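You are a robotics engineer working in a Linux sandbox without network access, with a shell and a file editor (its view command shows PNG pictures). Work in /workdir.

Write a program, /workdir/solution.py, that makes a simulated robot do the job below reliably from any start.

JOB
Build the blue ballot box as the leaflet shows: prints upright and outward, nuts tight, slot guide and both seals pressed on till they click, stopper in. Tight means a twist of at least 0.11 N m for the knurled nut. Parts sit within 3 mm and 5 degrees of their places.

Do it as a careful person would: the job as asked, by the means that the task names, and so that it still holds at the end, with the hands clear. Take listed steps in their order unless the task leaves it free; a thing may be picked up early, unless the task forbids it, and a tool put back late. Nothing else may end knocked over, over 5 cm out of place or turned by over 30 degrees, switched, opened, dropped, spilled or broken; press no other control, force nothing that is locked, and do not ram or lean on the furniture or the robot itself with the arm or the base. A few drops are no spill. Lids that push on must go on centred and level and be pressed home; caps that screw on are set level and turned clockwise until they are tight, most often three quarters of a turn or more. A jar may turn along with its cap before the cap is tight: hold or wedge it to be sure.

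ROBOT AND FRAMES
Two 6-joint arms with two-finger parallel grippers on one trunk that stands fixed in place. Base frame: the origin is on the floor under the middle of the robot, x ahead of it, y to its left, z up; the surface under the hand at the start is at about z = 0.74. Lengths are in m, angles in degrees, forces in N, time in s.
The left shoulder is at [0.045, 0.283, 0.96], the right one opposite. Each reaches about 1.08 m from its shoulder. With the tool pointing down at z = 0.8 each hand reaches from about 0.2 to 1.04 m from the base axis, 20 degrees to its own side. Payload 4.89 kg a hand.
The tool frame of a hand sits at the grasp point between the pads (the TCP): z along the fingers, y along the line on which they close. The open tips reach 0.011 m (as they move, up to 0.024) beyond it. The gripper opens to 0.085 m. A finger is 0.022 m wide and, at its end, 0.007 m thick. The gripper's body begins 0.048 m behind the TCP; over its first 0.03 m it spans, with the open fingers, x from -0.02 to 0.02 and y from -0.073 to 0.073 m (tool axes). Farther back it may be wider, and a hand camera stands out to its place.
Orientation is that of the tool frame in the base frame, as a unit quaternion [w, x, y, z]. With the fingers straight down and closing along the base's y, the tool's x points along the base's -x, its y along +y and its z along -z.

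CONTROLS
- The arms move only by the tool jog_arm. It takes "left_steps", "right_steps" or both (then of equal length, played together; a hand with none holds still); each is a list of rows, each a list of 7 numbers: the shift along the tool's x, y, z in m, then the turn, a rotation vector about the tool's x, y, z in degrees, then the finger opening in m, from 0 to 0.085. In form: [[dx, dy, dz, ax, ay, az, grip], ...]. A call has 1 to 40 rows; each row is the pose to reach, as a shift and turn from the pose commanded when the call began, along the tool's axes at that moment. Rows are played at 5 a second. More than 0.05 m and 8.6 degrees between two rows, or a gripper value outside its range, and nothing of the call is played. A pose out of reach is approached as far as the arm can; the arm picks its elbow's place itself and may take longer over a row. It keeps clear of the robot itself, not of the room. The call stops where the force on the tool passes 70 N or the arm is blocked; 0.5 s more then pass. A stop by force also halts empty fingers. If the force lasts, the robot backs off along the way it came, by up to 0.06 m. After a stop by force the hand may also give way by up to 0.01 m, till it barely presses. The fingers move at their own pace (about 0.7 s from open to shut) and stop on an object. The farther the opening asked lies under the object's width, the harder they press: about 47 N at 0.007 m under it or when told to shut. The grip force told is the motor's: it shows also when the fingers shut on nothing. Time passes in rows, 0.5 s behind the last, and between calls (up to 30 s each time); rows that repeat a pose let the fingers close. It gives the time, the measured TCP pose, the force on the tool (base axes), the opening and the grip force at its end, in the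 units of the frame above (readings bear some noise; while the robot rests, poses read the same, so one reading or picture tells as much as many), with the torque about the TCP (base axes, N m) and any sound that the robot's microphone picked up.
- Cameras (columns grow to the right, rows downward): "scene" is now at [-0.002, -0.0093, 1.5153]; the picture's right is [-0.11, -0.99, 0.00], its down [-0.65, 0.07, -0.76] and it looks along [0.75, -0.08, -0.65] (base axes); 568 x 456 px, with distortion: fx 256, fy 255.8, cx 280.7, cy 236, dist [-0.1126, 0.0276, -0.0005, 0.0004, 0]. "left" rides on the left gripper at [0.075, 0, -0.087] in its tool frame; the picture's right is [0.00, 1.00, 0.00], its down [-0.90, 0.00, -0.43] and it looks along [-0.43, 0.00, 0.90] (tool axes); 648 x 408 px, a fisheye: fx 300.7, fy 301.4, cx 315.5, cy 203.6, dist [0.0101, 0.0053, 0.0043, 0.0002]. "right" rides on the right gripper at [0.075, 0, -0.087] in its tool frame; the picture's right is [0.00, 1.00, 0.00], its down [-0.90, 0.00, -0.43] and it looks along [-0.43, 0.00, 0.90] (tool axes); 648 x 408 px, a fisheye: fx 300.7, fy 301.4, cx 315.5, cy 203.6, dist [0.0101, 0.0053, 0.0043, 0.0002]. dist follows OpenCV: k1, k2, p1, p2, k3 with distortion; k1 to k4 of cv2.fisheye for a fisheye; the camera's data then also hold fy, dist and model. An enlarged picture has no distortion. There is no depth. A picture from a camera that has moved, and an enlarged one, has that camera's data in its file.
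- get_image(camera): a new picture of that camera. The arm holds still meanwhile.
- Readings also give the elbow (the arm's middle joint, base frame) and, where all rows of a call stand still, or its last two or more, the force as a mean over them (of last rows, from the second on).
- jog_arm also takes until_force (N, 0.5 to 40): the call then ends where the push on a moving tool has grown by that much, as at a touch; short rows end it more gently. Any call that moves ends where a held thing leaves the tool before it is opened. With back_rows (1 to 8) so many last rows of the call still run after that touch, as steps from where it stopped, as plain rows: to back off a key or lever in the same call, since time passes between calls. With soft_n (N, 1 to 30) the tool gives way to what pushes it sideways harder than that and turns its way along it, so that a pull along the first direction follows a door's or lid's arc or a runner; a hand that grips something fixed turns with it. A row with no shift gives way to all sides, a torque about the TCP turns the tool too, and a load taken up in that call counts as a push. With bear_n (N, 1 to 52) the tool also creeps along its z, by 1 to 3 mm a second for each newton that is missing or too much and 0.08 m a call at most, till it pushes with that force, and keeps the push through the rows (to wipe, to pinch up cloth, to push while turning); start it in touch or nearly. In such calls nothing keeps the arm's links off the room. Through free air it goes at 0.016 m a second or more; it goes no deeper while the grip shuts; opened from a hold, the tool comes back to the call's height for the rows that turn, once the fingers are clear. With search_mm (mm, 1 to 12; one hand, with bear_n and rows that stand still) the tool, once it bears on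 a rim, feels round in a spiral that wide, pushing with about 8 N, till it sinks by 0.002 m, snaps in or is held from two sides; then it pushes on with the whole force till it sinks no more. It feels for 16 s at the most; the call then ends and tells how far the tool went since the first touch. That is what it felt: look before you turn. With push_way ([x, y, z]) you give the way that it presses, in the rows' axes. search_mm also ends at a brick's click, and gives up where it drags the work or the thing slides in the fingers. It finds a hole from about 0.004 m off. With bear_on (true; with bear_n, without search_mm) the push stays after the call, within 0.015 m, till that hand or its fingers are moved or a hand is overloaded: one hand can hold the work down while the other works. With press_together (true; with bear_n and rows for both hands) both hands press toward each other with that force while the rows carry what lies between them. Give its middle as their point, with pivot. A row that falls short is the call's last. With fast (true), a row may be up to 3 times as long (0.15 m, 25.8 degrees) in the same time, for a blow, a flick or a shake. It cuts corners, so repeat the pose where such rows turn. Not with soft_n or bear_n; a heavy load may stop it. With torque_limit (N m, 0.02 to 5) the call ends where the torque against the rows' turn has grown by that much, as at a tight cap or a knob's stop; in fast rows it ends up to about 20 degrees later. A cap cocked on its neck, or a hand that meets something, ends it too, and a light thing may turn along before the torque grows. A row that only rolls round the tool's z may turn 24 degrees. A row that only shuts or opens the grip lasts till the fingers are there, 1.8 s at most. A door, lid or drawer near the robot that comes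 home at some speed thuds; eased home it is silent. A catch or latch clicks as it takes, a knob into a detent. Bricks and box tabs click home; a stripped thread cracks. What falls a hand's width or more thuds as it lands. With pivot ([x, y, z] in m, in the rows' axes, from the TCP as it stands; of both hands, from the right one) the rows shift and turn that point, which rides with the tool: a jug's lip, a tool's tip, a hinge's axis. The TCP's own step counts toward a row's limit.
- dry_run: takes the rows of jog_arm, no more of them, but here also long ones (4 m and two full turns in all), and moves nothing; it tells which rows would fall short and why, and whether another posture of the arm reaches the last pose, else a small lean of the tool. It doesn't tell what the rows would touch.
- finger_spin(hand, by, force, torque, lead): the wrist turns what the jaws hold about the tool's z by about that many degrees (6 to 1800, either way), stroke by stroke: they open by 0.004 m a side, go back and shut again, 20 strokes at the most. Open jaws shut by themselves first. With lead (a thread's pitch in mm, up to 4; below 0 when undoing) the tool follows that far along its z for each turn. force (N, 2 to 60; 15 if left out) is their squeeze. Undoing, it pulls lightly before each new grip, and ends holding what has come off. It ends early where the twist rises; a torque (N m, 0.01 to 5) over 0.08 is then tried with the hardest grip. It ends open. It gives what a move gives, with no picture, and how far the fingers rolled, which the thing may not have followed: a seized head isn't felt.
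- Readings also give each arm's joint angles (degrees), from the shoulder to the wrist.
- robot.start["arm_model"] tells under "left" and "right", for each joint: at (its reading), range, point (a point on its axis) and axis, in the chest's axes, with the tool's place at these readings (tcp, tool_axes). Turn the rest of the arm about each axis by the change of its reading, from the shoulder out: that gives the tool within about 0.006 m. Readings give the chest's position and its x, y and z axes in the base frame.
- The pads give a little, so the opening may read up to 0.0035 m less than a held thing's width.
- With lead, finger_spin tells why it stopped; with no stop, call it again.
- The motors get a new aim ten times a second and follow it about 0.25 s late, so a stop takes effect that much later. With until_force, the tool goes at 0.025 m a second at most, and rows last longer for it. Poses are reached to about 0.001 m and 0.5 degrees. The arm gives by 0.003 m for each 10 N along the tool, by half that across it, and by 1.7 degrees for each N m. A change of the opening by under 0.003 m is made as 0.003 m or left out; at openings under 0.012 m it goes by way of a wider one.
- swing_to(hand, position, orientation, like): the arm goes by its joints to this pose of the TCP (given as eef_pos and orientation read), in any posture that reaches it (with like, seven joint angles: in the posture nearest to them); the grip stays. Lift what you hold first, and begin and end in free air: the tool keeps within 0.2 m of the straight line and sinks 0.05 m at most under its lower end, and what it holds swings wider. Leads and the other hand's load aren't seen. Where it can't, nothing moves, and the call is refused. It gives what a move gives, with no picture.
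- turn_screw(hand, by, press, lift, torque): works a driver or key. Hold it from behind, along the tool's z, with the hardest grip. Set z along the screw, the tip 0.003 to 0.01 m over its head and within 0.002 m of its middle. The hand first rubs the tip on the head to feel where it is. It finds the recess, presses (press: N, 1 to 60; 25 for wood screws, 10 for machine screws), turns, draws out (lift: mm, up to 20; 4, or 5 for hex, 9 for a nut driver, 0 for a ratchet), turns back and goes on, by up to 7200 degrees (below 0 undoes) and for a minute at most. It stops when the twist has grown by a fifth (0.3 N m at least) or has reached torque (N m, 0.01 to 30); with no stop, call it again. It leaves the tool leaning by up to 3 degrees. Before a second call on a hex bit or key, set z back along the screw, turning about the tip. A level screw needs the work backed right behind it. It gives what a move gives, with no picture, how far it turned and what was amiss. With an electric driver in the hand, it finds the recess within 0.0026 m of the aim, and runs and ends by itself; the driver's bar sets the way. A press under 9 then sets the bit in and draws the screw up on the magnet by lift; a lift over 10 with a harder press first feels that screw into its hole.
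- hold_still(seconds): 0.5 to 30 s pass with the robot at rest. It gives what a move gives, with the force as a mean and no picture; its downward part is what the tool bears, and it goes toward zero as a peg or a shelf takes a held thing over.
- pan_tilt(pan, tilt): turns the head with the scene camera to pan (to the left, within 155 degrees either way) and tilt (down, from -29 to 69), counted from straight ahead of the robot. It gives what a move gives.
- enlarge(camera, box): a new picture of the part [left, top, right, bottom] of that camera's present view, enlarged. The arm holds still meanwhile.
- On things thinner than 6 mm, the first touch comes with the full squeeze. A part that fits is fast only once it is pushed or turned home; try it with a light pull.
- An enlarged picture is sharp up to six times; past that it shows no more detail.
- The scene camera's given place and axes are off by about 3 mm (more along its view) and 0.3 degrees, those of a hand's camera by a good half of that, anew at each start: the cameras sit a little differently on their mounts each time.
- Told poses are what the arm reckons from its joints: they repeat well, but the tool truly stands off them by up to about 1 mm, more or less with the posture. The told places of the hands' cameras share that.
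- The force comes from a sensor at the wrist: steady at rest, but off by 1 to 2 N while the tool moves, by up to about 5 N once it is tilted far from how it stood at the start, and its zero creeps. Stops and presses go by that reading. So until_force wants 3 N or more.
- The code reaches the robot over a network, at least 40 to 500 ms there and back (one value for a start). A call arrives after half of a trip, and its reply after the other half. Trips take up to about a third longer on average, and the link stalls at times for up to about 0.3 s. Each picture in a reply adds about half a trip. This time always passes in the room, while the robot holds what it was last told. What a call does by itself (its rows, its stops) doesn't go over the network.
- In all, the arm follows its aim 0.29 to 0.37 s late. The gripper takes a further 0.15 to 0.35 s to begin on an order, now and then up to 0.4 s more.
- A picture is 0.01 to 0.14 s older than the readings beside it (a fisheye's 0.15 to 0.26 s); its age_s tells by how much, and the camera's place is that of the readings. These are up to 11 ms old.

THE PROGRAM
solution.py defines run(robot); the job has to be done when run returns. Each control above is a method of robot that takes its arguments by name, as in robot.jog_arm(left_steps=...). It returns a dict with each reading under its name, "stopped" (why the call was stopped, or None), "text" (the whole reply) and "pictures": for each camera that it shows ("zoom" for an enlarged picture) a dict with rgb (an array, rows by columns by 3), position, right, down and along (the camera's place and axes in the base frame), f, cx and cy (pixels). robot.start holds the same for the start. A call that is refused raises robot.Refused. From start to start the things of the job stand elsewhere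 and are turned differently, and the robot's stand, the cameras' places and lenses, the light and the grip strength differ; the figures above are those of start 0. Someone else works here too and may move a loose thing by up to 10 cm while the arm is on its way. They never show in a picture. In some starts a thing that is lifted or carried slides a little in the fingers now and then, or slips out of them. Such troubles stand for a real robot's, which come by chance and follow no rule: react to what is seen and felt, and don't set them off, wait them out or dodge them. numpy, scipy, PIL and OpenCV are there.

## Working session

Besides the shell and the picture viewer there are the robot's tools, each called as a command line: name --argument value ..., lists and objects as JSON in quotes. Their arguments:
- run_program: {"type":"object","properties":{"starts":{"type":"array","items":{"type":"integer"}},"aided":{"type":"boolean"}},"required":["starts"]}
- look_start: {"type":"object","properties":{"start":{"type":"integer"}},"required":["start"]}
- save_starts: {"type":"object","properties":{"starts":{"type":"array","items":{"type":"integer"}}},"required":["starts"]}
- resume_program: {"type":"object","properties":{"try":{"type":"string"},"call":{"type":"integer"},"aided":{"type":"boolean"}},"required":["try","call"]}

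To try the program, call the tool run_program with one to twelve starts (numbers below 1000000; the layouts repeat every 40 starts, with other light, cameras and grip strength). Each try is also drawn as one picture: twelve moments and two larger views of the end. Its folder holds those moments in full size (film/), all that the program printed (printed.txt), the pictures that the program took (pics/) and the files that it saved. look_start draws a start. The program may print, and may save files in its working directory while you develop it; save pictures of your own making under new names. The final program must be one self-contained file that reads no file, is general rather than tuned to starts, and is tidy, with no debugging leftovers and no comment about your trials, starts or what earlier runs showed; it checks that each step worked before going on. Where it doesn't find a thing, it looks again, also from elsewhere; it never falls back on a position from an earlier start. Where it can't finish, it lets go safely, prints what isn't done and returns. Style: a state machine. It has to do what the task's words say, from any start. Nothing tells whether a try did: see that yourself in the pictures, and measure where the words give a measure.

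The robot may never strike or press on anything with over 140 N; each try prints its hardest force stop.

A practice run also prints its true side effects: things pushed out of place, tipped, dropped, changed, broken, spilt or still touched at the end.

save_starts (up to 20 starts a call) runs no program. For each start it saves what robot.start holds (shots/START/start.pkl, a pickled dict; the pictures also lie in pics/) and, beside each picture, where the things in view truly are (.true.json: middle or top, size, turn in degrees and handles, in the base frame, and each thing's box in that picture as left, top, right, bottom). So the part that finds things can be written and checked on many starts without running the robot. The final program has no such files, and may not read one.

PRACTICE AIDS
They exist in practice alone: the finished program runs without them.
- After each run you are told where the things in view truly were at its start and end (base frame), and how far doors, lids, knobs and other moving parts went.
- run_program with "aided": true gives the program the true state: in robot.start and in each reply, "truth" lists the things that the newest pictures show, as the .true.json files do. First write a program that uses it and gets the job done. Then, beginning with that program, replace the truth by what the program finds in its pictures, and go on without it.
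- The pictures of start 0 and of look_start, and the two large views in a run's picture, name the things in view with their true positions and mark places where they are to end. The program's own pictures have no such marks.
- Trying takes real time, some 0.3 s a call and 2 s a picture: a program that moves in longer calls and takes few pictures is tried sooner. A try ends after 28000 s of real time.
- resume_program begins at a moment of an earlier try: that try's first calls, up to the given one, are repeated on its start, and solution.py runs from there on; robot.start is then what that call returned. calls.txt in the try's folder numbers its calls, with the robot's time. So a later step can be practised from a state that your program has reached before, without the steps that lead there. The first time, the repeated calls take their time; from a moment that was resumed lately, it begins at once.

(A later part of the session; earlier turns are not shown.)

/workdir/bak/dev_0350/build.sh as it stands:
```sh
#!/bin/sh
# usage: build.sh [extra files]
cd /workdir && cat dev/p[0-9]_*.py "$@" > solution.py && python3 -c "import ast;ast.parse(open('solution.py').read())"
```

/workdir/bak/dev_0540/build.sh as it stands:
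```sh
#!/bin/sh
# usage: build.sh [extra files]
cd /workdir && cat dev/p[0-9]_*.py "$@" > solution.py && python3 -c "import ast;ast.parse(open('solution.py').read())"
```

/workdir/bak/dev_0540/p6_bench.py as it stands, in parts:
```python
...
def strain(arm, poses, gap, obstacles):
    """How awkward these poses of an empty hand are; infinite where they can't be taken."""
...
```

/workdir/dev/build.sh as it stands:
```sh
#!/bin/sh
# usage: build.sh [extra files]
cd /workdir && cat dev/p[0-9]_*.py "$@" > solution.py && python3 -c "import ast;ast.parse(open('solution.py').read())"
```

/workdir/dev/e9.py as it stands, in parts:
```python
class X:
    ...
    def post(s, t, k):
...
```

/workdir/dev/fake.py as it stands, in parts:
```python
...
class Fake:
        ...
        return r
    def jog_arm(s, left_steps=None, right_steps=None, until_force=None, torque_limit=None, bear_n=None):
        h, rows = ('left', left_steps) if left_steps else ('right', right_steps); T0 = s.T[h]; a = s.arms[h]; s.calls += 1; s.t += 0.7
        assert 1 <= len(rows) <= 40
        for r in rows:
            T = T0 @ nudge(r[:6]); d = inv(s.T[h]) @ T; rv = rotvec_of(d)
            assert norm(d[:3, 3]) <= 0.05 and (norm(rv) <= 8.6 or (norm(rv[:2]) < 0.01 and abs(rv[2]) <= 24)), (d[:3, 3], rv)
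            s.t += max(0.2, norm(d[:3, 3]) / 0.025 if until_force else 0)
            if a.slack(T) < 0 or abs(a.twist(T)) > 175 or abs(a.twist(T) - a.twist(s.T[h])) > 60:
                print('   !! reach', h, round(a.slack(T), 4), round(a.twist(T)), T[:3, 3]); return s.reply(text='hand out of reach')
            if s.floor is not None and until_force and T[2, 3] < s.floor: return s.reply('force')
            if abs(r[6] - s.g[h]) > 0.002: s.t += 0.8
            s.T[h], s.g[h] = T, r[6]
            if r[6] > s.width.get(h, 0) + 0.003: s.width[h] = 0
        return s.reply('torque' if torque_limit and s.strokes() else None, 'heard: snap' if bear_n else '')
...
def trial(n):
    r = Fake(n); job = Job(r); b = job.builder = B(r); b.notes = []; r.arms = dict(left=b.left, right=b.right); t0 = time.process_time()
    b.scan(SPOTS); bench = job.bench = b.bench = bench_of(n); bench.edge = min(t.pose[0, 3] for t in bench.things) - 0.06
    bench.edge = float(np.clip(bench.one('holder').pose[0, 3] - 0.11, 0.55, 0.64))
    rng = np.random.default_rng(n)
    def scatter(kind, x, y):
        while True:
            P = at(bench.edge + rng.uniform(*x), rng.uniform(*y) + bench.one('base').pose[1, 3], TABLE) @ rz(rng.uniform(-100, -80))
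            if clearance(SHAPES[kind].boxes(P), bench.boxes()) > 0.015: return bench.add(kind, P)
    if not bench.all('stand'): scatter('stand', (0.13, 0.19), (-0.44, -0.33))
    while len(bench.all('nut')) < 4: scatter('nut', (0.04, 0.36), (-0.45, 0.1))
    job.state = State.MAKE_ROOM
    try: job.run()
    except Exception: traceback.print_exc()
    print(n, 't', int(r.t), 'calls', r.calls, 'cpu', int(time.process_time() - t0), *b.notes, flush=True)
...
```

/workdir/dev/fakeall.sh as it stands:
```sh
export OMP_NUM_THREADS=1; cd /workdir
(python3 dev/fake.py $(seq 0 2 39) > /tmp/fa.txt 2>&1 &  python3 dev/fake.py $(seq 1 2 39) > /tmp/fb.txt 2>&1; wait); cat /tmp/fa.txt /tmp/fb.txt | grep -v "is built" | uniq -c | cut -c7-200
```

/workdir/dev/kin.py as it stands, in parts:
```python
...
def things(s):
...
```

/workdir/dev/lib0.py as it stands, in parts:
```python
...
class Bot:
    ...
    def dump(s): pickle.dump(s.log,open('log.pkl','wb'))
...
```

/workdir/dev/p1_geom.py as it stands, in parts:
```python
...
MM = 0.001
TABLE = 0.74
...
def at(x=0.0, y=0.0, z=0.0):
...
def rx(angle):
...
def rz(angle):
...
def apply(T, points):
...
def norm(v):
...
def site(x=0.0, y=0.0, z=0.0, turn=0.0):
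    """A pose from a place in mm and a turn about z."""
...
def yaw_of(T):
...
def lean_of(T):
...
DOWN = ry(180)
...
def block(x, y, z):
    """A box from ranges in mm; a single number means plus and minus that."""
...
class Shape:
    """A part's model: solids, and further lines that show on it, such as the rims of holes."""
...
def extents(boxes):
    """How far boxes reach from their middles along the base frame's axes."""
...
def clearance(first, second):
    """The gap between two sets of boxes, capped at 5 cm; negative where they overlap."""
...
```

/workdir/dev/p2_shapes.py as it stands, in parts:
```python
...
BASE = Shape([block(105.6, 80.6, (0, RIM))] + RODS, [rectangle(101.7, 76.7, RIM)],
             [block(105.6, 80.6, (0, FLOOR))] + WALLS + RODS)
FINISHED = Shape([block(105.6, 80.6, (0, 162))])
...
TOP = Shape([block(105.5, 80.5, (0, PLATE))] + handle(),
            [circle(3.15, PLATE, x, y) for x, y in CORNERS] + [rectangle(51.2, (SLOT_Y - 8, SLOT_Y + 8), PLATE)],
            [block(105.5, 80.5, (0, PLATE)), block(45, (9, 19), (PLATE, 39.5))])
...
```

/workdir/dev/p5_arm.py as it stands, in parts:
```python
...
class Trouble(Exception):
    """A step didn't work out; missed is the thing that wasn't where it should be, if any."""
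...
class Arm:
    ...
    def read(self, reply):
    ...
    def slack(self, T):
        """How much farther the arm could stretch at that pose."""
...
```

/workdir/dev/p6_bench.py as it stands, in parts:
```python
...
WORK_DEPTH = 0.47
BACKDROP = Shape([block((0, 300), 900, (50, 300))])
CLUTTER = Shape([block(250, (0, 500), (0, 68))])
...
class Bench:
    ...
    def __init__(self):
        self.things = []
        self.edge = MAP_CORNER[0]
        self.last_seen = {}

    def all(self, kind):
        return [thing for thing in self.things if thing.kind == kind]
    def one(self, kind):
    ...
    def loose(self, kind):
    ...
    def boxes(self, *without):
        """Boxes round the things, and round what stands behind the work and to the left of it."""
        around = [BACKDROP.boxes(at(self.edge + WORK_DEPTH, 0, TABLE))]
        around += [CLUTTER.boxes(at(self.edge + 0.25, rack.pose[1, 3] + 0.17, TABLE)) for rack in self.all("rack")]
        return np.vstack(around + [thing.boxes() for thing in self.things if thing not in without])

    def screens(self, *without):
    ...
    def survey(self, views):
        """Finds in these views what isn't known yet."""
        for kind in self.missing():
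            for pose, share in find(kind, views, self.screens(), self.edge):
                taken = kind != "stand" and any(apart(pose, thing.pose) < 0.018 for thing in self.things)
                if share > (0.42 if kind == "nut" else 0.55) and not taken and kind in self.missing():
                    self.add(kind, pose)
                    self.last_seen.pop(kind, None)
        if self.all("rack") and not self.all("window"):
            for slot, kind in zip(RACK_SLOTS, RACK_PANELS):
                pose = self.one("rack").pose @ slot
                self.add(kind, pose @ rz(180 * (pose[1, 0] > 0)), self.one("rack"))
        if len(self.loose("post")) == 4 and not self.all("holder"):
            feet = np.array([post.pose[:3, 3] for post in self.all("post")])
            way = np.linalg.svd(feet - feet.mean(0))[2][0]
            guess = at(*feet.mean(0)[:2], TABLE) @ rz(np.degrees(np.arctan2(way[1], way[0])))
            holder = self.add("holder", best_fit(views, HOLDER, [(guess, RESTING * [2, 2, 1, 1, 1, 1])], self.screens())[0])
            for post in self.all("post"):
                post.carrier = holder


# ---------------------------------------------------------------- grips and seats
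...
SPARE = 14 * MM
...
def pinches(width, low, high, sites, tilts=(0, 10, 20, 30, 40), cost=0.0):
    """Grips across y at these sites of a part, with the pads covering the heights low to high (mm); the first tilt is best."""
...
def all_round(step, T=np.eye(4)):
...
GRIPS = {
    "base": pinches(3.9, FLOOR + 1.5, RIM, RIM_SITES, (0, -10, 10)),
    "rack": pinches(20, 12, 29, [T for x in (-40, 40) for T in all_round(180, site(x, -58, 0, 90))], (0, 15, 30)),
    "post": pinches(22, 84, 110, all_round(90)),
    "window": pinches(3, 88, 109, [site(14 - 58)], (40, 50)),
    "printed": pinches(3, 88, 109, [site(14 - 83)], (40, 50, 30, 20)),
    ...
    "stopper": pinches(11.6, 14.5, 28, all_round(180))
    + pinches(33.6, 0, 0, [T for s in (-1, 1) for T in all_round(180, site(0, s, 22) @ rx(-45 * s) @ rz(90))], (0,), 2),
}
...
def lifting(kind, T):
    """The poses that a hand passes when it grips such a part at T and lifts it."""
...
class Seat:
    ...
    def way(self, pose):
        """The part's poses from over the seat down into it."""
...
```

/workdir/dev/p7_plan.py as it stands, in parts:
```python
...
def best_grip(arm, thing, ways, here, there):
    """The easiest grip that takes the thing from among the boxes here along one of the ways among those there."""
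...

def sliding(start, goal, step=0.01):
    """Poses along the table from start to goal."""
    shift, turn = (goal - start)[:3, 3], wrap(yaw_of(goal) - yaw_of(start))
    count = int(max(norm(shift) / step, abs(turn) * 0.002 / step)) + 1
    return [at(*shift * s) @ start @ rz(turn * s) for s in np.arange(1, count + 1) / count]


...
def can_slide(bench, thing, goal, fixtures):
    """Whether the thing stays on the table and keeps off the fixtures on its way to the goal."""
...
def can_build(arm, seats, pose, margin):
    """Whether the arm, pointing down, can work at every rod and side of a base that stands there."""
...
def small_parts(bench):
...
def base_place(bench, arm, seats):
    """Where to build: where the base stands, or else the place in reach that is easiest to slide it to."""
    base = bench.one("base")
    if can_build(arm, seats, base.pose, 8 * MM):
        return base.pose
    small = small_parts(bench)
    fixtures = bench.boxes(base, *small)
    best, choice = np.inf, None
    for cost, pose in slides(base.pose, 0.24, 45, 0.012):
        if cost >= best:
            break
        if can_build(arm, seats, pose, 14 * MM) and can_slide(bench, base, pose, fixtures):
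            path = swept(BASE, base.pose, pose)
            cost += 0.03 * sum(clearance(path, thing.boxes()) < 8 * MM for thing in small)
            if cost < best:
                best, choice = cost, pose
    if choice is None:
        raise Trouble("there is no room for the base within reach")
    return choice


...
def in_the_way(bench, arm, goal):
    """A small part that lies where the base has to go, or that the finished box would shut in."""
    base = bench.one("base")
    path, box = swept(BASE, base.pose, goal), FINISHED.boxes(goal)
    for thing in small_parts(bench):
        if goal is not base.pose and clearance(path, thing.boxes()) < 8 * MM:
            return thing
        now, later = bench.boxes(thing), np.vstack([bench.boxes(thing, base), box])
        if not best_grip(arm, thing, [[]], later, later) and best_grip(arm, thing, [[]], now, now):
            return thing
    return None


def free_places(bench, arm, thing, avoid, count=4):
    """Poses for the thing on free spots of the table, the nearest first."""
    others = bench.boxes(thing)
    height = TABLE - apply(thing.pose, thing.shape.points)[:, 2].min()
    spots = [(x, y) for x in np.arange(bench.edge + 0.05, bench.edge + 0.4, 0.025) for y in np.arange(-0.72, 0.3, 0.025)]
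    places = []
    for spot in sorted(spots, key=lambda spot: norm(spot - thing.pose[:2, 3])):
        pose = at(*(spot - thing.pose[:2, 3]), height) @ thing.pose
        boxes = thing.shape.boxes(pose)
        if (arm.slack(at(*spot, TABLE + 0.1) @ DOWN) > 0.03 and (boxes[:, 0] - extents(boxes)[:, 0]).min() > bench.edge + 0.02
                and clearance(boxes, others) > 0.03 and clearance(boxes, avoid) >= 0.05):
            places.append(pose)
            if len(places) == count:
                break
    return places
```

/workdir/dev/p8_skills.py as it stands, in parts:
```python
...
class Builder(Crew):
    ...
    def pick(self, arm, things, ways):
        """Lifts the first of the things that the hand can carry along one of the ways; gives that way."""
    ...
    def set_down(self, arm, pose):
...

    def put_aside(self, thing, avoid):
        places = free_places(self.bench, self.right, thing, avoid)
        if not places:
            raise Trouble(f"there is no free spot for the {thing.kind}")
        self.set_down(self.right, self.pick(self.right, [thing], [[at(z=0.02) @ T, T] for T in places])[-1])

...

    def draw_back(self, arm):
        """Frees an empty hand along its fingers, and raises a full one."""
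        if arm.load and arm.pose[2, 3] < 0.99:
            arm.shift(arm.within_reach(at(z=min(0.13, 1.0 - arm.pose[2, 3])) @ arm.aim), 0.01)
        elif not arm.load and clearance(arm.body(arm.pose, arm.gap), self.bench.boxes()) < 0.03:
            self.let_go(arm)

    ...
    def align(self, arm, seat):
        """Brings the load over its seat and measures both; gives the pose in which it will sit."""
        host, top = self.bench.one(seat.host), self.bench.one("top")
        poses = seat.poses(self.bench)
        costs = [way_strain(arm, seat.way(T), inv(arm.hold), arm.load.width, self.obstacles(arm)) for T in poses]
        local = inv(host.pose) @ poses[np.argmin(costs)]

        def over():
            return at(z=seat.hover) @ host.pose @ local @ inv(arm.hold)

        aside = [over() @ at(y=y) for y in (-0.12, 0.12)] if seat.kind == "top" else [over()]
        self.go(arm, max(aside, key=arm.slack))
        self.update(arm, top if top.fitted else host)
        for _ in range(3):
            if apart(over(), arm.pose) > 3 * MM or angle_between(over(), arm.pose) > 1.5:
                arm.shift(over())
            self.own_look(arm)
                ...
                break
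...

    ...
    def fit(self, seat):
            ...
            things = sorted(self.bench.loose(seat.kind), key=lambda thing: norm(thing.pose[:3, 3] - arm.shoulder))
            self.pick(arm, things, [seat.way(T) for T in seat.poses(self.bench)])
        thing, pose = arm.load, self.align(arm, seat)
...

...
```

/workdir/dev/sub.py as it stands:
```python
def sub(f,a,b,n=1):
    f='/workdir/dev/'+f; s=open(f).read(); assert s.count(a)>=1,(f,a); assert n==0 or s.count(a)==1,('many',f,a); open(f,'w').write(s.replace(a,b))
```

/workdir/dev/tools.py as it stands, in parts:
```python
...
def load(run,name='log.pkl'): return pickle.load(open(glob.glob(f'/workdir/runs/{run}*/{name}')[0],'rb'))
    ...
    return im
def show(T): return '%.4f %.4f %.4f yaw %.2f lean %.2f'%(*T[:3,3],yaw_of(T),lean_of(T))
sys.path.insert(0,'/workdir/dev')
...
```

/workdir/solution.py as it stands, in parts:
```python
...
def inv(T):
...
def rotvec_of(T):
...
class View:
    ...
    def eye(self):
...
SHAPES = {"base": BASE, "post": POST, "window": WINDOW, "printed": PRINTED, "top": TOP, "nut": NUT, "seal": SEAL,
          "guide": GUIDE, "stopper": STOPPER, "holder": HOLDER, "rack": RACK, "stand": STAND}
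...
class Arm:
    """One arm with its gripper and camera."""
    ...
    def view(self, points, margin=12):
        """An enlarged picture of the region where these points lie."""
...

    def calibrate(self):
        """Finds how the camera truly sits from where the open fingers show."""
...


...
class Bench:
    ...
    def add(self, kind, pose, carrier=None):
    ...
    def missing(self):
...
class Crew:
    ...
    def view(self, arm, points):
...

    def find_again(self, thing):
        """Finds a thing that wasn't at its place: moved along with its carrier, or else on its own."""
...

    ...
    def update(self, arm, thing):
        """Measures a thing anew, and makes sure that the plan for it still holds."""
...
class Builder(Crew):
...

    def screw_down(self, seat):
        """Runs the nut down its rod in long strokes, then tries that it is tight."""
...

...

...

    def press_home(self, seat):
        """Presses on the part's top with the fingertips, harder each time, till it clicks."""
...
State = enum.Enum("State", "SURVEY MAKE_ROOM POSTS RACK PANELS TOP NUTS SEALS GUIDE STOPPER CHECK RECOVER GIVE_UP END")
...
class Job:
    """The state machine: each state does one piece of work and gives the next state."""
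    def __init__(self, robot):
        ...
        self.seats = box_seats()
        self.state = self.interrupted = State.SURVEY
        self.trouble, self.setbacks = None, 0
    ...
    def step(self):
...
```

View /tmp/m.png

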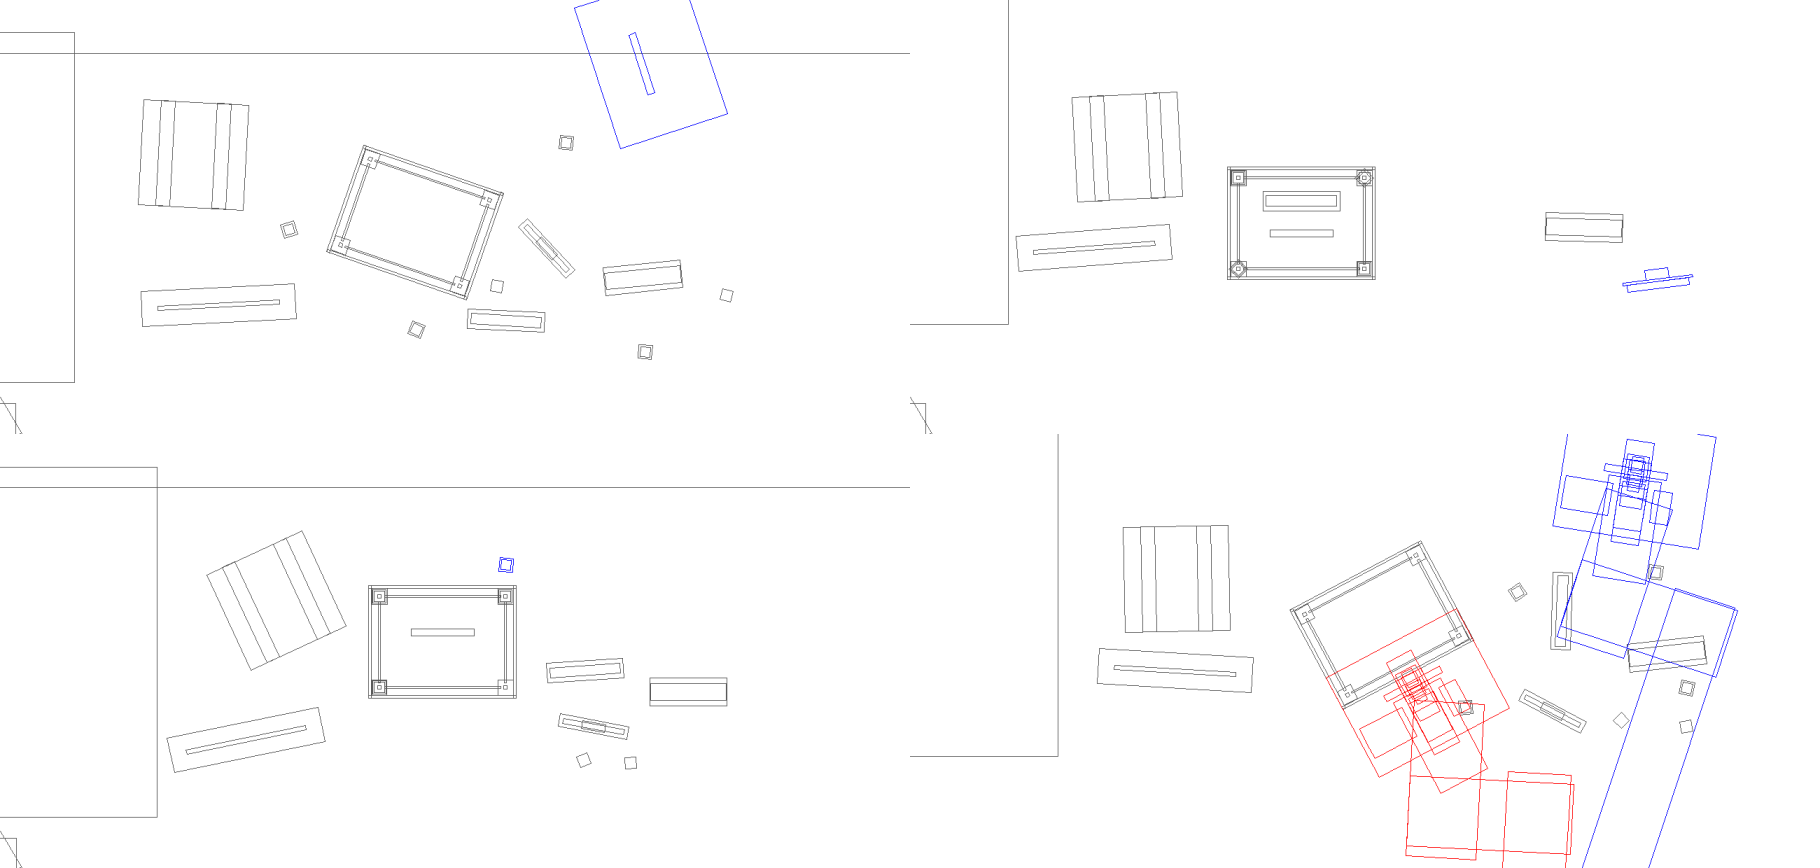

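```bash
cd /workdir && export OMP_NUM_THREADS=1 && python3 - <<'E'
exec(open('/workdir/dev/sub.py').read())
sub('p6_bench.py','BACKDROP = Shape([block((0, 300), 900, (50, 300))])','BACKDROP = Shape([block((0, 300), (0, 1800), (50, 300))])')
sub('p6_bench.py','''        self.last_seen = {}
''','''        self.last_seen = {}
        self.behind, self.beside = np.zeros((2, 0, 15))
''')
sub('p6_bench.py','''        """Boxes round the things, and round what stands behind the work and to the left of it."""
        around = [BACKDROP.boxes(at(self.edge + WORK_DEPTH, 0, TABLE))]
        around += [CLUTTER.boxes(at(self.edge + 0.25, rack.pose[1, 3] + 0.17, TABLE)) for rack in self.all("rack")]
        return np.vstack(around + [thing.boxes() for thing in self.things if thing not in without])
''','''        return np.vstack([self.behind, self.beside] + [thing.boxes() for thing in self.things if thing not in without])

    def fence(self):
        """Marks off what stands behind the work, where the top plate may lie farthest back, and to the left of it."""
        back = self.edge + WORK_DEPTH
        for top in self.loose("top"):
            x, y, _ = apply(top.pose, TOP.corners).max(0) + 0.04
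            self.behind = np.vstack([BACKDROP.boxes(at(back, y, TABLE)), BACKDROP.boxes(at(max(back, x), -0.9, TABLE))])
        for rack in self.all("rack"):
            self.beside = CLUTTER.boxes(at(self.edge + 0.25, rack.pose[1, 3] + 0.17, TABLE))
''')
sub('p6_bench.py','''                post.carrier = holder
''','''                post.carrier = holder
        self.fence()
''')
sub('p6_bench.py','''    + pinches(33.6, 0, 0, [T for s in (-1, 1) for T in all_round(180, site(0, s, 22) @ rx(-45 * s) @ rz(90))], (0,), 2),''','''    + [grip for lean, s in itertools.product((45, 60), (-1, 1))
       for grip in pinches(33.6, 0, 0, all_round(180, site(0, s, 22) @ rx(-lean * s) @ rz(90)), (0,), lean / 20)],''')
sub('p8_skills.py','''aside = [over() @ at(y=y) for y in (-0.12, 0.12)] if''','''aside = [at(*y * host.pose[:3, 1]) @ over() for y in (-0.12, 0.12)] if''')
sub('p7_plan.py','''    base = bench.one("base")
    if can_build(arm, seats, base.pose, 8 * MM):
        return base.pose
    small = small_parts(bench)
    fixtures = bench.boxes(base, *small)
''','''    base = bench.one("base")
    hemmed_in = [thing for thing in small_parts(bench)
                 if clearance(base.boxes(), thing.boxes()) < 0.05 and not can_take(arm, thing, bench.boxes(thing))]
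    if can_build(arm, seats, base.pose, 8 * MM) and not hemmed_in:
        return base.pose
    small = [thing for thing in small_parts(bench) if thing not in hemmed_in]
    fixtures = bench.boxes(base, *small)
''')
sub('p7_plan.py','''        if can_build(arm, seats, pose, 14 * MM) and can_slide(bench, base, pose, fixtures):
''','''        if (can_build(arm, seats, pose, 14 * MM) and can_slide(bench, base, pose, fixtures)
                and all(clearance(BASE.boxes(pose), thing.boxes()) >= 0.05 for thing in hemmed_in)):
''')
sub('p7_plan.py','''        if goal is not base.pose and clearance(path, thing.boxes()) < 8 * MM:
            return thing
        now, later = bench.boxes(thing), np.vstack([bench.boxes(thing, base), box])
        if not best_grip(arm, thing, [[]], later, later) and best_grip(arm, thing, [[]], now, now):
            return thing
''','''        blocks = goal is not base.pose and clearance(path, thing.boxes()) < 8 * MM
        shut_in = not can_take(arm, thing, np.vstack([bench.boxes(thing, base), box]))
        if (blocks or shut_in) and can_take(arm, thing, bench.boxes(thing)):
            return thing
''')
sub('p7_plan.py','''def sliding(''','''def can_take(arm, thing, obstacles):
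    return any(arm.strain(lifting(thing.kind, thing.pose @ grip.pose), grip.width + SPARE, obstacles) < np.inf
               for grip in GRIPS[thing.kind])


def sliding(''')
s=open('/workdir/dev/p7_plan.py').read()
a=s.index('def free_places')
s=s[:a]+'''def free_places(bench, arm, thing, avoid=(), count=4):
    """Upright poses for the thing on free spots of the table, the nearest first."""
    others = bench.boxes(thing)
    turns = range(0, 360, 90 if lean_of(thing.pose) > 45 else 360)
    spots = [(x, y) for x in np.arange(bench.edge + 0.05, bench.edge + 0.4, 0.025) for y in np.arange(-0.72, 0.3, 0.025)]
    places = []
    for spot in sorted(spots, key=lambda spot: norm(spot - thing.pose[:2, 3])):
        for turn in turns if arm.slack(at(*spot, TABLE + 0.1) @ DOWN) > 0.03 else ():
            pose = at(*spot, TABLE) @ rz(yaw_of(thing.pose) + turn)
            boxes = thing.shape.boxes(pose)
            if ((boxes[:, 0] - extents(boxes)[:, 0]).min() > bench.edge + 0.02
                    and clearance(boxes, others) > 0.03 and clearance(boxes, avoid) >= 0.05):
                places.append(pose)
        if len(places) >= count * len(turns):
            break
    if not places:
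        raise Trouble(f"there is no free spot for the {thing.kind}")
    return places
'''
open('/workdir/dev/p7_plan.py','w').write(s)
s=open('/workdir/dev/p8_skills.py').read()
a=s.index('    def put_aside'); b=s.index('    def draw_back')
s=s[:a]+'''    def put_aside(self, thing, avoid=()):
        """Stands a thing upright on a free spot of the table."""
        ways = [[at(z=0.02) @ T, T] for T in free_places(self.bench, self.right, thing, avoid)]
        self.set_down(self.right, self.pick(self.right, [thing], ways)[-1])

    def put_away(self, arm, avoid=()):
        """Sets whatever the hand holds on a free spot of the table."""
        if arm.load:
            self.set_down(arm, free_places(self.bench, arm, arm.load, avoid)[0])

'''+s[b:]
open('/workdir/dev/p8_skills.py','w').write(s)
sub('p8_skills.py','''            self.pick(arm, things, [seat.way(T)''','''            if lean_of(things[0].pose) > 45:
                self.put_aside(things[0], FINISHED.boxes(self.bench.one("base").pose))
            self.pick(arm, things, [seat.way(T)''')
sub('fake.py',"    rng = np.random.default_rng(n)\n","    rng = np.random.default_rng(n); bench.fence()\n")
E
sh dev/fakeall.sh
```

```text
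1 0 t 1133 calls 347 cpu 5 ASIDE:nut SLIDE:base(-120,-24,0) post20 nut30 seal30
1 2 t 1103 calls 336 cpu 4 SLIDE:base(-48,0,0) top24
1 4 t 1177 calls 363 cpu 5 ASIDE:nut ASIDE:guide SLIDE:base(-72,-12,0) SLIDE:rack(0,0,5) rack15 seal20
1 6 t 1135 calls 347 cpu 4 guide30 ASIDE:guide SLIDE:base(-24,-24,0) post20
1 8 t 1092 calls 331 cpu 3
1 10 t 1150 calls 354 cpu 5 nut20 ASIDE:nut ASIDE:nut SLIDE:rack(0,0,5) rack15
1 12 t 1090 calls 334 cpu 3
1 14 t 1125 calls 344 cpu 5 nut20 ASIDE:nut SLIDE:base(-12,0,0) nut20 nut30
1 16 t 1098 calls 334 cpu 4 SLIDE:base(-48,0,25) nut20 nut30
1 18 t 1132 calls 352 cpu 5 ASIDE:nut ASIDE:guide SLIDE:base(-60,-36,0)
1 20 t 1114 calls 345 cpu 6 ASIDE:nut SLIDE:base(-60,12,-5) post20
1 22 t 1130 calls 347 cpu 5 ASIDE:nut SLIDE:base(-12,0,0) seal20
1 24 t 1163 calls 360 cpu 29 ASIDE:nut ASIDE:seal SLIDE:base(-60,-84,-45) nut30
1 26 t 1163 calls 359 cpu 9 ASIDE:nut ASIDE:nut SLIDE:base(-132,-12,5) post20 top12 nut20
1 28 t 1094 calls 337 cpu 4 SLIDE:base(-48,-60,-15) nut20 nut20
1 30 t 1120 calls 344 cpu 4 ASIDE:nut SLIDE:base(-72,-36,0) nut20
1 32 t 1119 calls 339 cpu 4 SLIDE:base(-48,-60,0) top12 nut30 seal20
1 34 t 1087 calls 331 cpu 3 nut20
1 36 t 1168 calls 360 cpu 4 ASIDE:nut nut20 ASIDE:nut post20 post30 nut30 stopper30 ASIDE:stopper
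1 38 t 1124 calls 345 cpu 4 SLIDE:base(-36,-36,-15) nut30 stopper45 ASIDE:stopper
1 1 t 1137 calls 348 cpu 6 ASIDE:seal SLIDE:base(-72,-36,0) top12 nut20 nut20 nut20
1 3 t 1112 calls 338 cpu 4 SLIDE:base(-12,-12,5)
1 5 t 1097 calls 335 cpu 4 SLIDE:base(-24,0,-5)
1 7 t 1130 calls 347 cpu 5 ASIDE:guide SLIDE:base(-72,-84,5) nut30 nut20
1 9 t 1130 calls 348 cpu 4 ASIDE:guide SLIDE:base(-24,-36,0) nut30
1 11 t 1113 calls 337 cpu 4 SLIDE:rack(0,0,20) rack15 nut20
1 13 t 1108 calls 340 cpu 4 SLIDE:base(-24,0,15) seal20
1 15 t 1099 calls 335 cpu 4 SLIDE:base(-24,-12,0)
1 17 t 1091 calls 333 cpu 3
1 19 t 1132 calls 346 cpu 4 nut20 ASIDE:nut SLIDE:base(-12,-24,0) post20 nut30
1 21 t 1143 calls 351 cpu 4 SLIDE:base(-36,0,0) guide20 ASIDE:guide post30 seal20
1 23 t 1086 calls 331 cpu 4
1 25 t 1082 calls 330 cpu 4 nut20
1 27 t 1144 calls 352 cpu 6 ASIDE:nut SLIDE:base(-84,-12,5) SLIDE:rack(-7,0,15) rack15 top20 seal30
1 29 t 1169 calls 363 cpu 11 ASIDE:nut ASIDE:guide SLIDE:base(-120,-24,-15) SLIDE:rack(0,0,20) rack15 seal30
1 31 t 1093 calls 335 cpu 4 SLIDE:base(-12,-12,-25) nut30 nut20
1 33 t 1148 calls 351 cpu 5 ASIDE:nut SLIDE:base(-60,-24,0) post20 SLIDE:rack(0,0,5) rack15 printed50 top12 nut20 nut30 nut20
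1 35 t 1153 calls 357 cpu 8 ASIDE:nut guide30 ASIDE:guide SLIDE:base(-72,-36,15)
1 37 t 1145 calls 350 cpu 4 SLIDE:base(-72,-36,0) SLIDE:rack(0,0,5) rack15 seal20
1 39 t 1122 calls 346 cpu 4 SLIDE:base(-120,0,-5) post20 SLIDE:rack(-7,0,15) rack15
```

```bash
cd /workdir && df -h . | tail -1; du -sh runs; ls runs/020*/pics | head -8; head -5 runs/020*/calls.txt; cat runs/020*/pics/$(ls runs/020*/pics | grep zoom.json | head -1); tail -30 runs/020*/printed.txt; tail -25 runs/020*/texts.txt
```

```text
/dev/vda        252G  1.9G   80G   3% /
364M	runs
325_zoom.json
325_zoom.png
332_zoom.json
332_zoom.png
333_zoom.json
333_zoom.png
376_zoom.json
376_zoom.png
1 2.2 s jog_arm
2 2.5 s enlarge
3 3.1 s enlarge
4 5.4 s jog_arm
5 5.7 s enlarge
{"position": [0.5934, -0.4878, 0.9266], "right": [0.2614, 0.9652, -0.0033], "down": [0.8734, -0.2351, 0.4265], "along": [0.4109, -0.1144, -0.9045], "f": 1755.9, "cx": 314.5, "cy": 412.9, "age_s": 0.213}    5 3.3 [0.1 0.7 0.1] 0.0281 []
    6 1.5 [0.1 0.8 0.9] 0.0281 []
    7 1.4 [0.3 0.8 2.6] 0.0281 []
    8 1.3 [-0.2  0.6  4.8] 0.0281 []
    9 1.2 [-0.4  0.6  7. ] 0.0281 []
    10 1.2 [-0.3  2.1  8.9] 0.0281 []
    11 1.2 [-1.1  0.4 10.5] 0.0281 []
    12 1.2 [-1.6  1.8 12.5] 0.0281 []
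    13 1.2 [-2.1  0.2 16. ] 0.0281 []
    14 1.2 [ 0.5  1.1 17.2] 0.0281 []
    15 1.2 [-2.8  0.2 19.6] 0.0281 []
    16 1.1 [ 0.1  1.4 21.2] 0.0281 []
    17 1.1 [-2.7  1.4 22.9] 0.0281 []
    18 0.2 [-5.1  1.1 25.3] 0.0281 ['heard: snap']
    19 0.1 [-4.1  1.4 26.5] 0.0281 []
    20 0.1 [-4.4  1.1 28.5] 0.0281 []
    21 0.1 [-4.4  1.1 30.6] 0.0281 []
    22 0.1 [-5.   1.1 32.2] 0.0281 []
    23 0.1 [-5.3  0.7 35.5] 0.0281 []
    24 0.1 [-5.5  0.1 37.6] 0.0281 []
    25 0.1 [-6.6  0.3 39.3] 0.0281 []
    26 0.1 [-6.5  0.4 41.3] 0.0281 []
    27 0.1 [-7.3  0.5 42.9] 0.0281 []
    28 -0.0 [-7.4  0.1 44.9] 0.0281 []
    29 -0.6 [-8.3 -0.2 47.1] 0.0281 []
  eased -0.6 [0.14 0.87 3.47]
 release [0.23 0.96 0.87] []
 see 7 guide 0.91 [-0.23 -0.3   0.22] [ 0.24 -0.04  0.  ]
0.0001 -0.0322 -0.0034 yaw 179.98 lean 0.57
== checkpoint guide call 366 wall 571 cpu 7 {'jog_arm': 307, 'enlarge': 9}
left_eef_pos: [0.4499, 0.5001, 1.0491]
left_orientation: [-0.002, 0.002, 1.0, -0.002]
left_contact_force: [-0.5, -1.6, 1.0]
left_mean force: [-0.39, -1.35, 0.84]
left_wrist_torque: [0.21, -0.07, -0.01]
left_finger_gap: 0.0201
left_grasp_force: 0.0
left_joint angles: [-31.4, -14.7, 0.0, 116.4, 101.4, 89.9, -31.5]
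left_elbow: [-0.0281, 0.3579, 1.371]
right_eef_pos: [0.8136, -0.1066, 0.9597]
right_orientation: [-0.004, 0.711, -0.703, 0.003]
right_contact_force: [0.2, 0.1, 0.0]
right_mean force: [0.26, 0.39, -0.06]
right_wrist_torque: [0.0, 0.01, -0.01]
right_finger_gap: 0.037
right_grasp_force: 0.1
right_joint angles: [13.1, 47.6, 0.0, 49.2, 97.2, 90.0, -77.5]
right_elbow: [0.3641, -0.3417, 1.2471]
right joints allow a turn about the tool's z of: [250.0, -90.0]
chest position: [-0.0001, 0.0, 0.9599]
chest axes: [[1.0, 0.0, 0.0], [0.0, 1.0, 0.0], [0.0, 0.0, 1.0]]
head pan, tilt: [-9.9, 41.8]

366 enlarge {'camera': 'right', 'box': [224, 87, 411, 275]}
3.19 times; it has an f, cx and cy of its own
```

```bash
cd /workdir && tail -3 runs/020*/calls.txt; ls runs/020*/pics; grep -h checkpoint runs/01[6-9]*/printed.txt runs/020*/printed.txt; for r in 016 017 018 019; do tail -1 runs/$r*/calls.txt; done; grep -c . runs/020*/calls.txt; grep -n "finger_spin" runs/020*/calls.txt
```

```text
364 820.9 s jog_arm
365 823.0 s jog_arm
366 823.2 s enlarge
325_zoom.json
325_zoom.png
332_zoom.json
332_zoom.png
333_zoom.json
333_zoom.png
376_zoom.json
376_zoom.png
379_zoom.json
379_zoom.png
386_zoom.json
386_zoom.png
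387_zoom.json
387_zoom.png
422_zoom.json
422_zoom.png
    f(); checkpoint(name, s.b, [s.R, s.L], robot)
== checkpoint p1 call 177 wall 41 cpu 0 {'jog_arm': 36}
== checkpoint p2 call 207 wall 131 cpu 3 {'jog_arm': 117, 'enlarge': 6}
== checkpoint top call 225 wall 178 cpu 6 {'jog_arm': 158, 'enlarge': 10}
== checkpoint park call 226 wall 181 cpu 6 {'jog_arm': 161, 'enlarge': 10}
== checkpoint nut call 241 wall 215 cpu 8 {'jog_arm': 189, 'enlarge': 13}
== checkpoint tight call 269 wall 229 cpu 5 {'jog_arm': 184, 'enlarge': 6, 'finger_spin': 27}
== checkpoint seal call 322 wall 437 cpu 3 {'jog_arm': 182, 'enlarge': 4}
== checkpoint guide call 366 wall 571 cpu 7 {'jog_arm': 307, 'enlarge': 9}
176 425.8 s jog_arm
241 577.6 s jog_arm
247 669.3 s enlarge
269 671.5 s finger_spin
366
269:269 671.5 s finger_spin
```

```bash
cd /workdir && mv dev/debug.py dev/debug_old.py && cat > dev/debug.py <<'E'


# ---- development only
import pickle, time, zlib, base64, traceback
np.set_printoptions(precision=4, suppress=True, linewidth=200)
LOG, TRACE, SPY, T0 = [], [], [], time.time()
def note(*a): TRACE.append('%4d %6.1f ' % (SPY[0].n, SPY[0].clock) + ' '.join(map(str, a)))
def say(*a): note(*a); print(TRACE[-1], flush=True)
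def show(T): return '%.4f %.4f %.4f yaw %.2f lean %.2f' % (*T[:3, 3], yaw_of(T), lean_of(T))
def diff(A, B): return '%s %s' % (np.round((A - B)[:3, 3] * 1000, 1), np.round(rotvec_of(A @ inv(B)), 1))
def name_of(shape): return next((k for k, s in SHAPES.items() if s is shape), 'other')
class Spy:
    def __init__(s, robot): s.r, s.n, s.Refused, s.start, s.texts, s.clock = robot, 0, robot.Refused, robot.start, [], 0.0
    def __getattr__(s, name):
        def call(**k):
            r = getattr(s.r, name)(**k); s.n += 1; s.clock = r.get('clock', s.clock)
            s.texts.append('%d %s %s\n%s\n' % (s.n, name, {a: (len(b), np.round(b[-1], 4).tolist()) if a.endswith('steps') else b for a, b in k.items()}, r['text']))
            odd = [l for l in r['text'].splitlines() if l.startswith(('heard', 'stopped'))]
            h = 'left' if 'left_steps' in k else 'right'
            if odd: note('     !', h, '; '.join(odd)[:150], np.round(r[h + '_contact_force'], 1), 'z %.4f' % r[h + '_eef_pos'][2], 'gap', r[h + '_finger_gap'])
            return r
        return call
_view = Arm.view
def _logged(self, points, *a, **k):
    v = _view(self, points, *a, **k); v.index = len(LOG)
    LOG.append(dict(n=SPY[0].n, hand=self.name, tool=self.pose.copy(), gap=self.gap, camera=v.camera.copy(), fix=self.mount_error.copy(), fits=[],
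                    f=v.f, cx=v.centre[0], cy=v.centre[1], jpg=cv2.imencode('.png', v.rgb.astype(np.uint8))[1]))
    return v
Arm.view = _logged
_fit_near = fit_near
def fit_near(view, shape, pose, spreads, screens):
    shares = []
    global locate
    _locate = locate
    def locate(*a, **k):
        r = _locate(*a, **k); shares.append(r); return r
    try: seen = _fit_near(view, shape, pose, spreads, screens)
    finally: locate = _locate
    LOG[view.index]['fits'].append(dict(solids=[s.points for s in shape.solids], lines=shape.lines, prior=pose, spreads=spreads, fits=shares, seen=seen, camera=view.camera.copy(),
                                        screens=[(name_of(s), T) for s, T in screens]))
    note('   see v%d' % view.index, name_of(shape), [round(s, 2) for _, s in shares], diff(seen, pose) if seen is not None else 'NONE')
    return seen
def traced(cls, name, before=None, after=None):
    f = getattr(cls, name)
    def g(s, *a, **k):
        if before: note(' ', name, before(s, *a, **k))
        r = f(s, *a, **k)
        if after: note(' ', name, '->', after(s, r, *a, **k))
        return r
    setattr(cls, name, g)
traced(Builder, 'take', lambda s, arm, t, g: '%s %s at %s tilt %d' % (arm.name, t.kind, show(t.pose), lean_of(t.pose @ g.pose @ DOWN)), lambda s, r, arm, t, g: 'gap %.4f' % arm.gap)
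traced(Builder, 'slide', lambda s, arm, t, goal: '%s %s' % (t.kind, diff(goal, t.pose)), lambda s, r, arm, t, goal: diff(t.pose, goal))
traced(Builder, 'set_down', lambda s, arm, pose: show(pose))
traced(Builder, 'settle', None, lambda s, r, arm, pose: diff(arm.load.pose, pose))
traced(Builder, 'insert', None, lambda s, r, arm, seat, pose: diff(arm.load.pose, pose) + ' f %s' % arm.force)
traced(Builder, 'screw_down', None, lambda s, r, seat: show(seat.part.pose))
traced(Builder, 'press_home', lambda s, seat: s.right.heard, lambda s, r, seat: s.right.heard)
traced(Crew, 'search', lambda s, kind: kind)
traced(Crew, 'find_again', lambda s, t: t.kind)
traced(Arm, 'calibrate', None, lambda s, r: '%s %.2f %s' % (s.name, s.trust, diff(s.mount_error, np.eye(4))))
traced(Bench, 'survey', None, lambda s, r, views: 'edge %.3f missing %s\n' % (s.edge, s.missing()) + '\n'.join('      %s %s' % (t.kind, show(t.pose)) for t in s.things))
def checkpoint(job, spy):
    b = job.bench; T = b.things; ix = lambda t: T.index(t) if t in T else None
    S = dict(n=spy.n, bench=dict(b.__dict__, things=None), things=[dict(t.__dict__, shape=None, carrier=ix(t.carrier)) for t in T],
             arms=[dict(a.__dict__, robot=None, load=ix(a.load), lens=dict(a.lens, rgb=np.zeros(a.lens['rgb'].shape, np.uint8))) for a in (job.builder.right, job.builder.left)],
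             seats=[dict(s.__dict__, part=ix(s.part)) for s in job.seats], state=job.state.name, interrupted=job.interrupted.name,
             trouble=(str(job.trouble), ix(getattr(job.trouble, 'missed', None))))
    return zlib.compress(pickle.dumps(S))
def restore(job, blob, spy):
    S = pickle.loads(zlib.decompress(base64.b64decode(blob))); b = job.bench; b.__dict__.update(S['bench'], things=[]); spy.n = S['n']
    th = lambda i: None if i is None else b.things[i]
    for d in S['things']:
        t = b.add(d['kind'], d['pose']); t.__dict__.update(d, shape=t.shape)
    for t in b.things: t.carrier = th(t.carrier)
    for a, d in zip((job.builder.right, job.builder.left), S['arms']): a.__dict__.update(d, robot=spy, load=th(d['load']))
    for s, d in zip(job.seats, S['seats']): s.__dict__.update({k: v for k, v in d.items() if k in ('done', 'strokes')}, part=th(d['part']))
    job.state, job.interrupted, job.trouble = State[S['state']], State[S['interrupted']], Trouble(S['trouble'][0], th(S['trouble'][1]))
RESUME, STOP_AT = None, None
def run(robot):
    spy = Spy(robot); SPY[:] = [spy]; CP = {}
    if RESUME:
        class Stub: start = dict(robot.start, arm_model={h: dict(point=[[0, 0, 0]]) for h in ('left', 'right')}, pictures={h: dict(position=[0, 0, 0], right=[1, 0, 0], down=[0, 1, 0], along=[0, 0, 1]) for h in ('left', 'right')}, **{'chest position': [0, 0, 0]})
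        for h in ('left', 'right'): Stub.start.update({h + '_orientation': [1, 0, 0, 0], h + '_eef_pos': [0, 0, 0], h + '_finger_gap': 0, h + '_contact_force': [0, 0, 0]})
        spy.start = Stub.start
    job = Job(spy)
    if RESUME: restore(job, RESUME, spy)
    try:
        last = None
        while job.state is not State.END and job.state.name != STOP_AT:
            CP[spy.n] = checkpoint(job, spy)
            note('==', job.state.name, 'wall %d cpu %d' % (time.time() - T0, time.process_time()))
            before = job.trouble
            job.state = job.step()
            if job.trouble is not before: note('TROUBLE', job.trouble, '|', ' < '.join(f.name for f in traceback.extract_tb(job.trouble.__traceback__)[::-1] if f.name != 'g'))
        CP[spy.n] = checkpoint(job, spy)
        say('end wall %d cpu %d' % (time.time() - T0, time.process_time()))
    except Exception:
        traceback.print_exc(); note(traceback.format_exc())
    finally:
        pickle.dump(LOG, open('log.pkl', 'wb')); pickle.dump(CP, open('cp.pkl', 'wb'))
        open('trace.txt', 'w').write('\n'.join(TRACE) + '\n'); open('texts.txt', 'w').write('\n'.join(spy.texts))
E
cat > dev/resume.sh <<'E'
#!/bin/sh
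# usage: resume.sh run call [STOP_STATE] -> builds solution.py with that checkpoint
cd /workdir; dev/build.sh dev/debug.py
python3 - "$1" "$2" "$3" >> solution.py <<'P'
import sys,glob,pickle,base64
C=pickle.load(open(glob.glob('runs/%s*/cp.pkl'%sys.argv[1])[0],'rb'))
print("RESUME = '%s'"%base64.b64encode(C[int(sys.argv[2])]).decode()); print("STOP_AT = %r"%(sys.argv[3] or None))
P
E
dev/build.sh dev/debug.py && mkdir -p bak/c3 && cp dev/*.py bak/c3/
```

```text
(no output)
```

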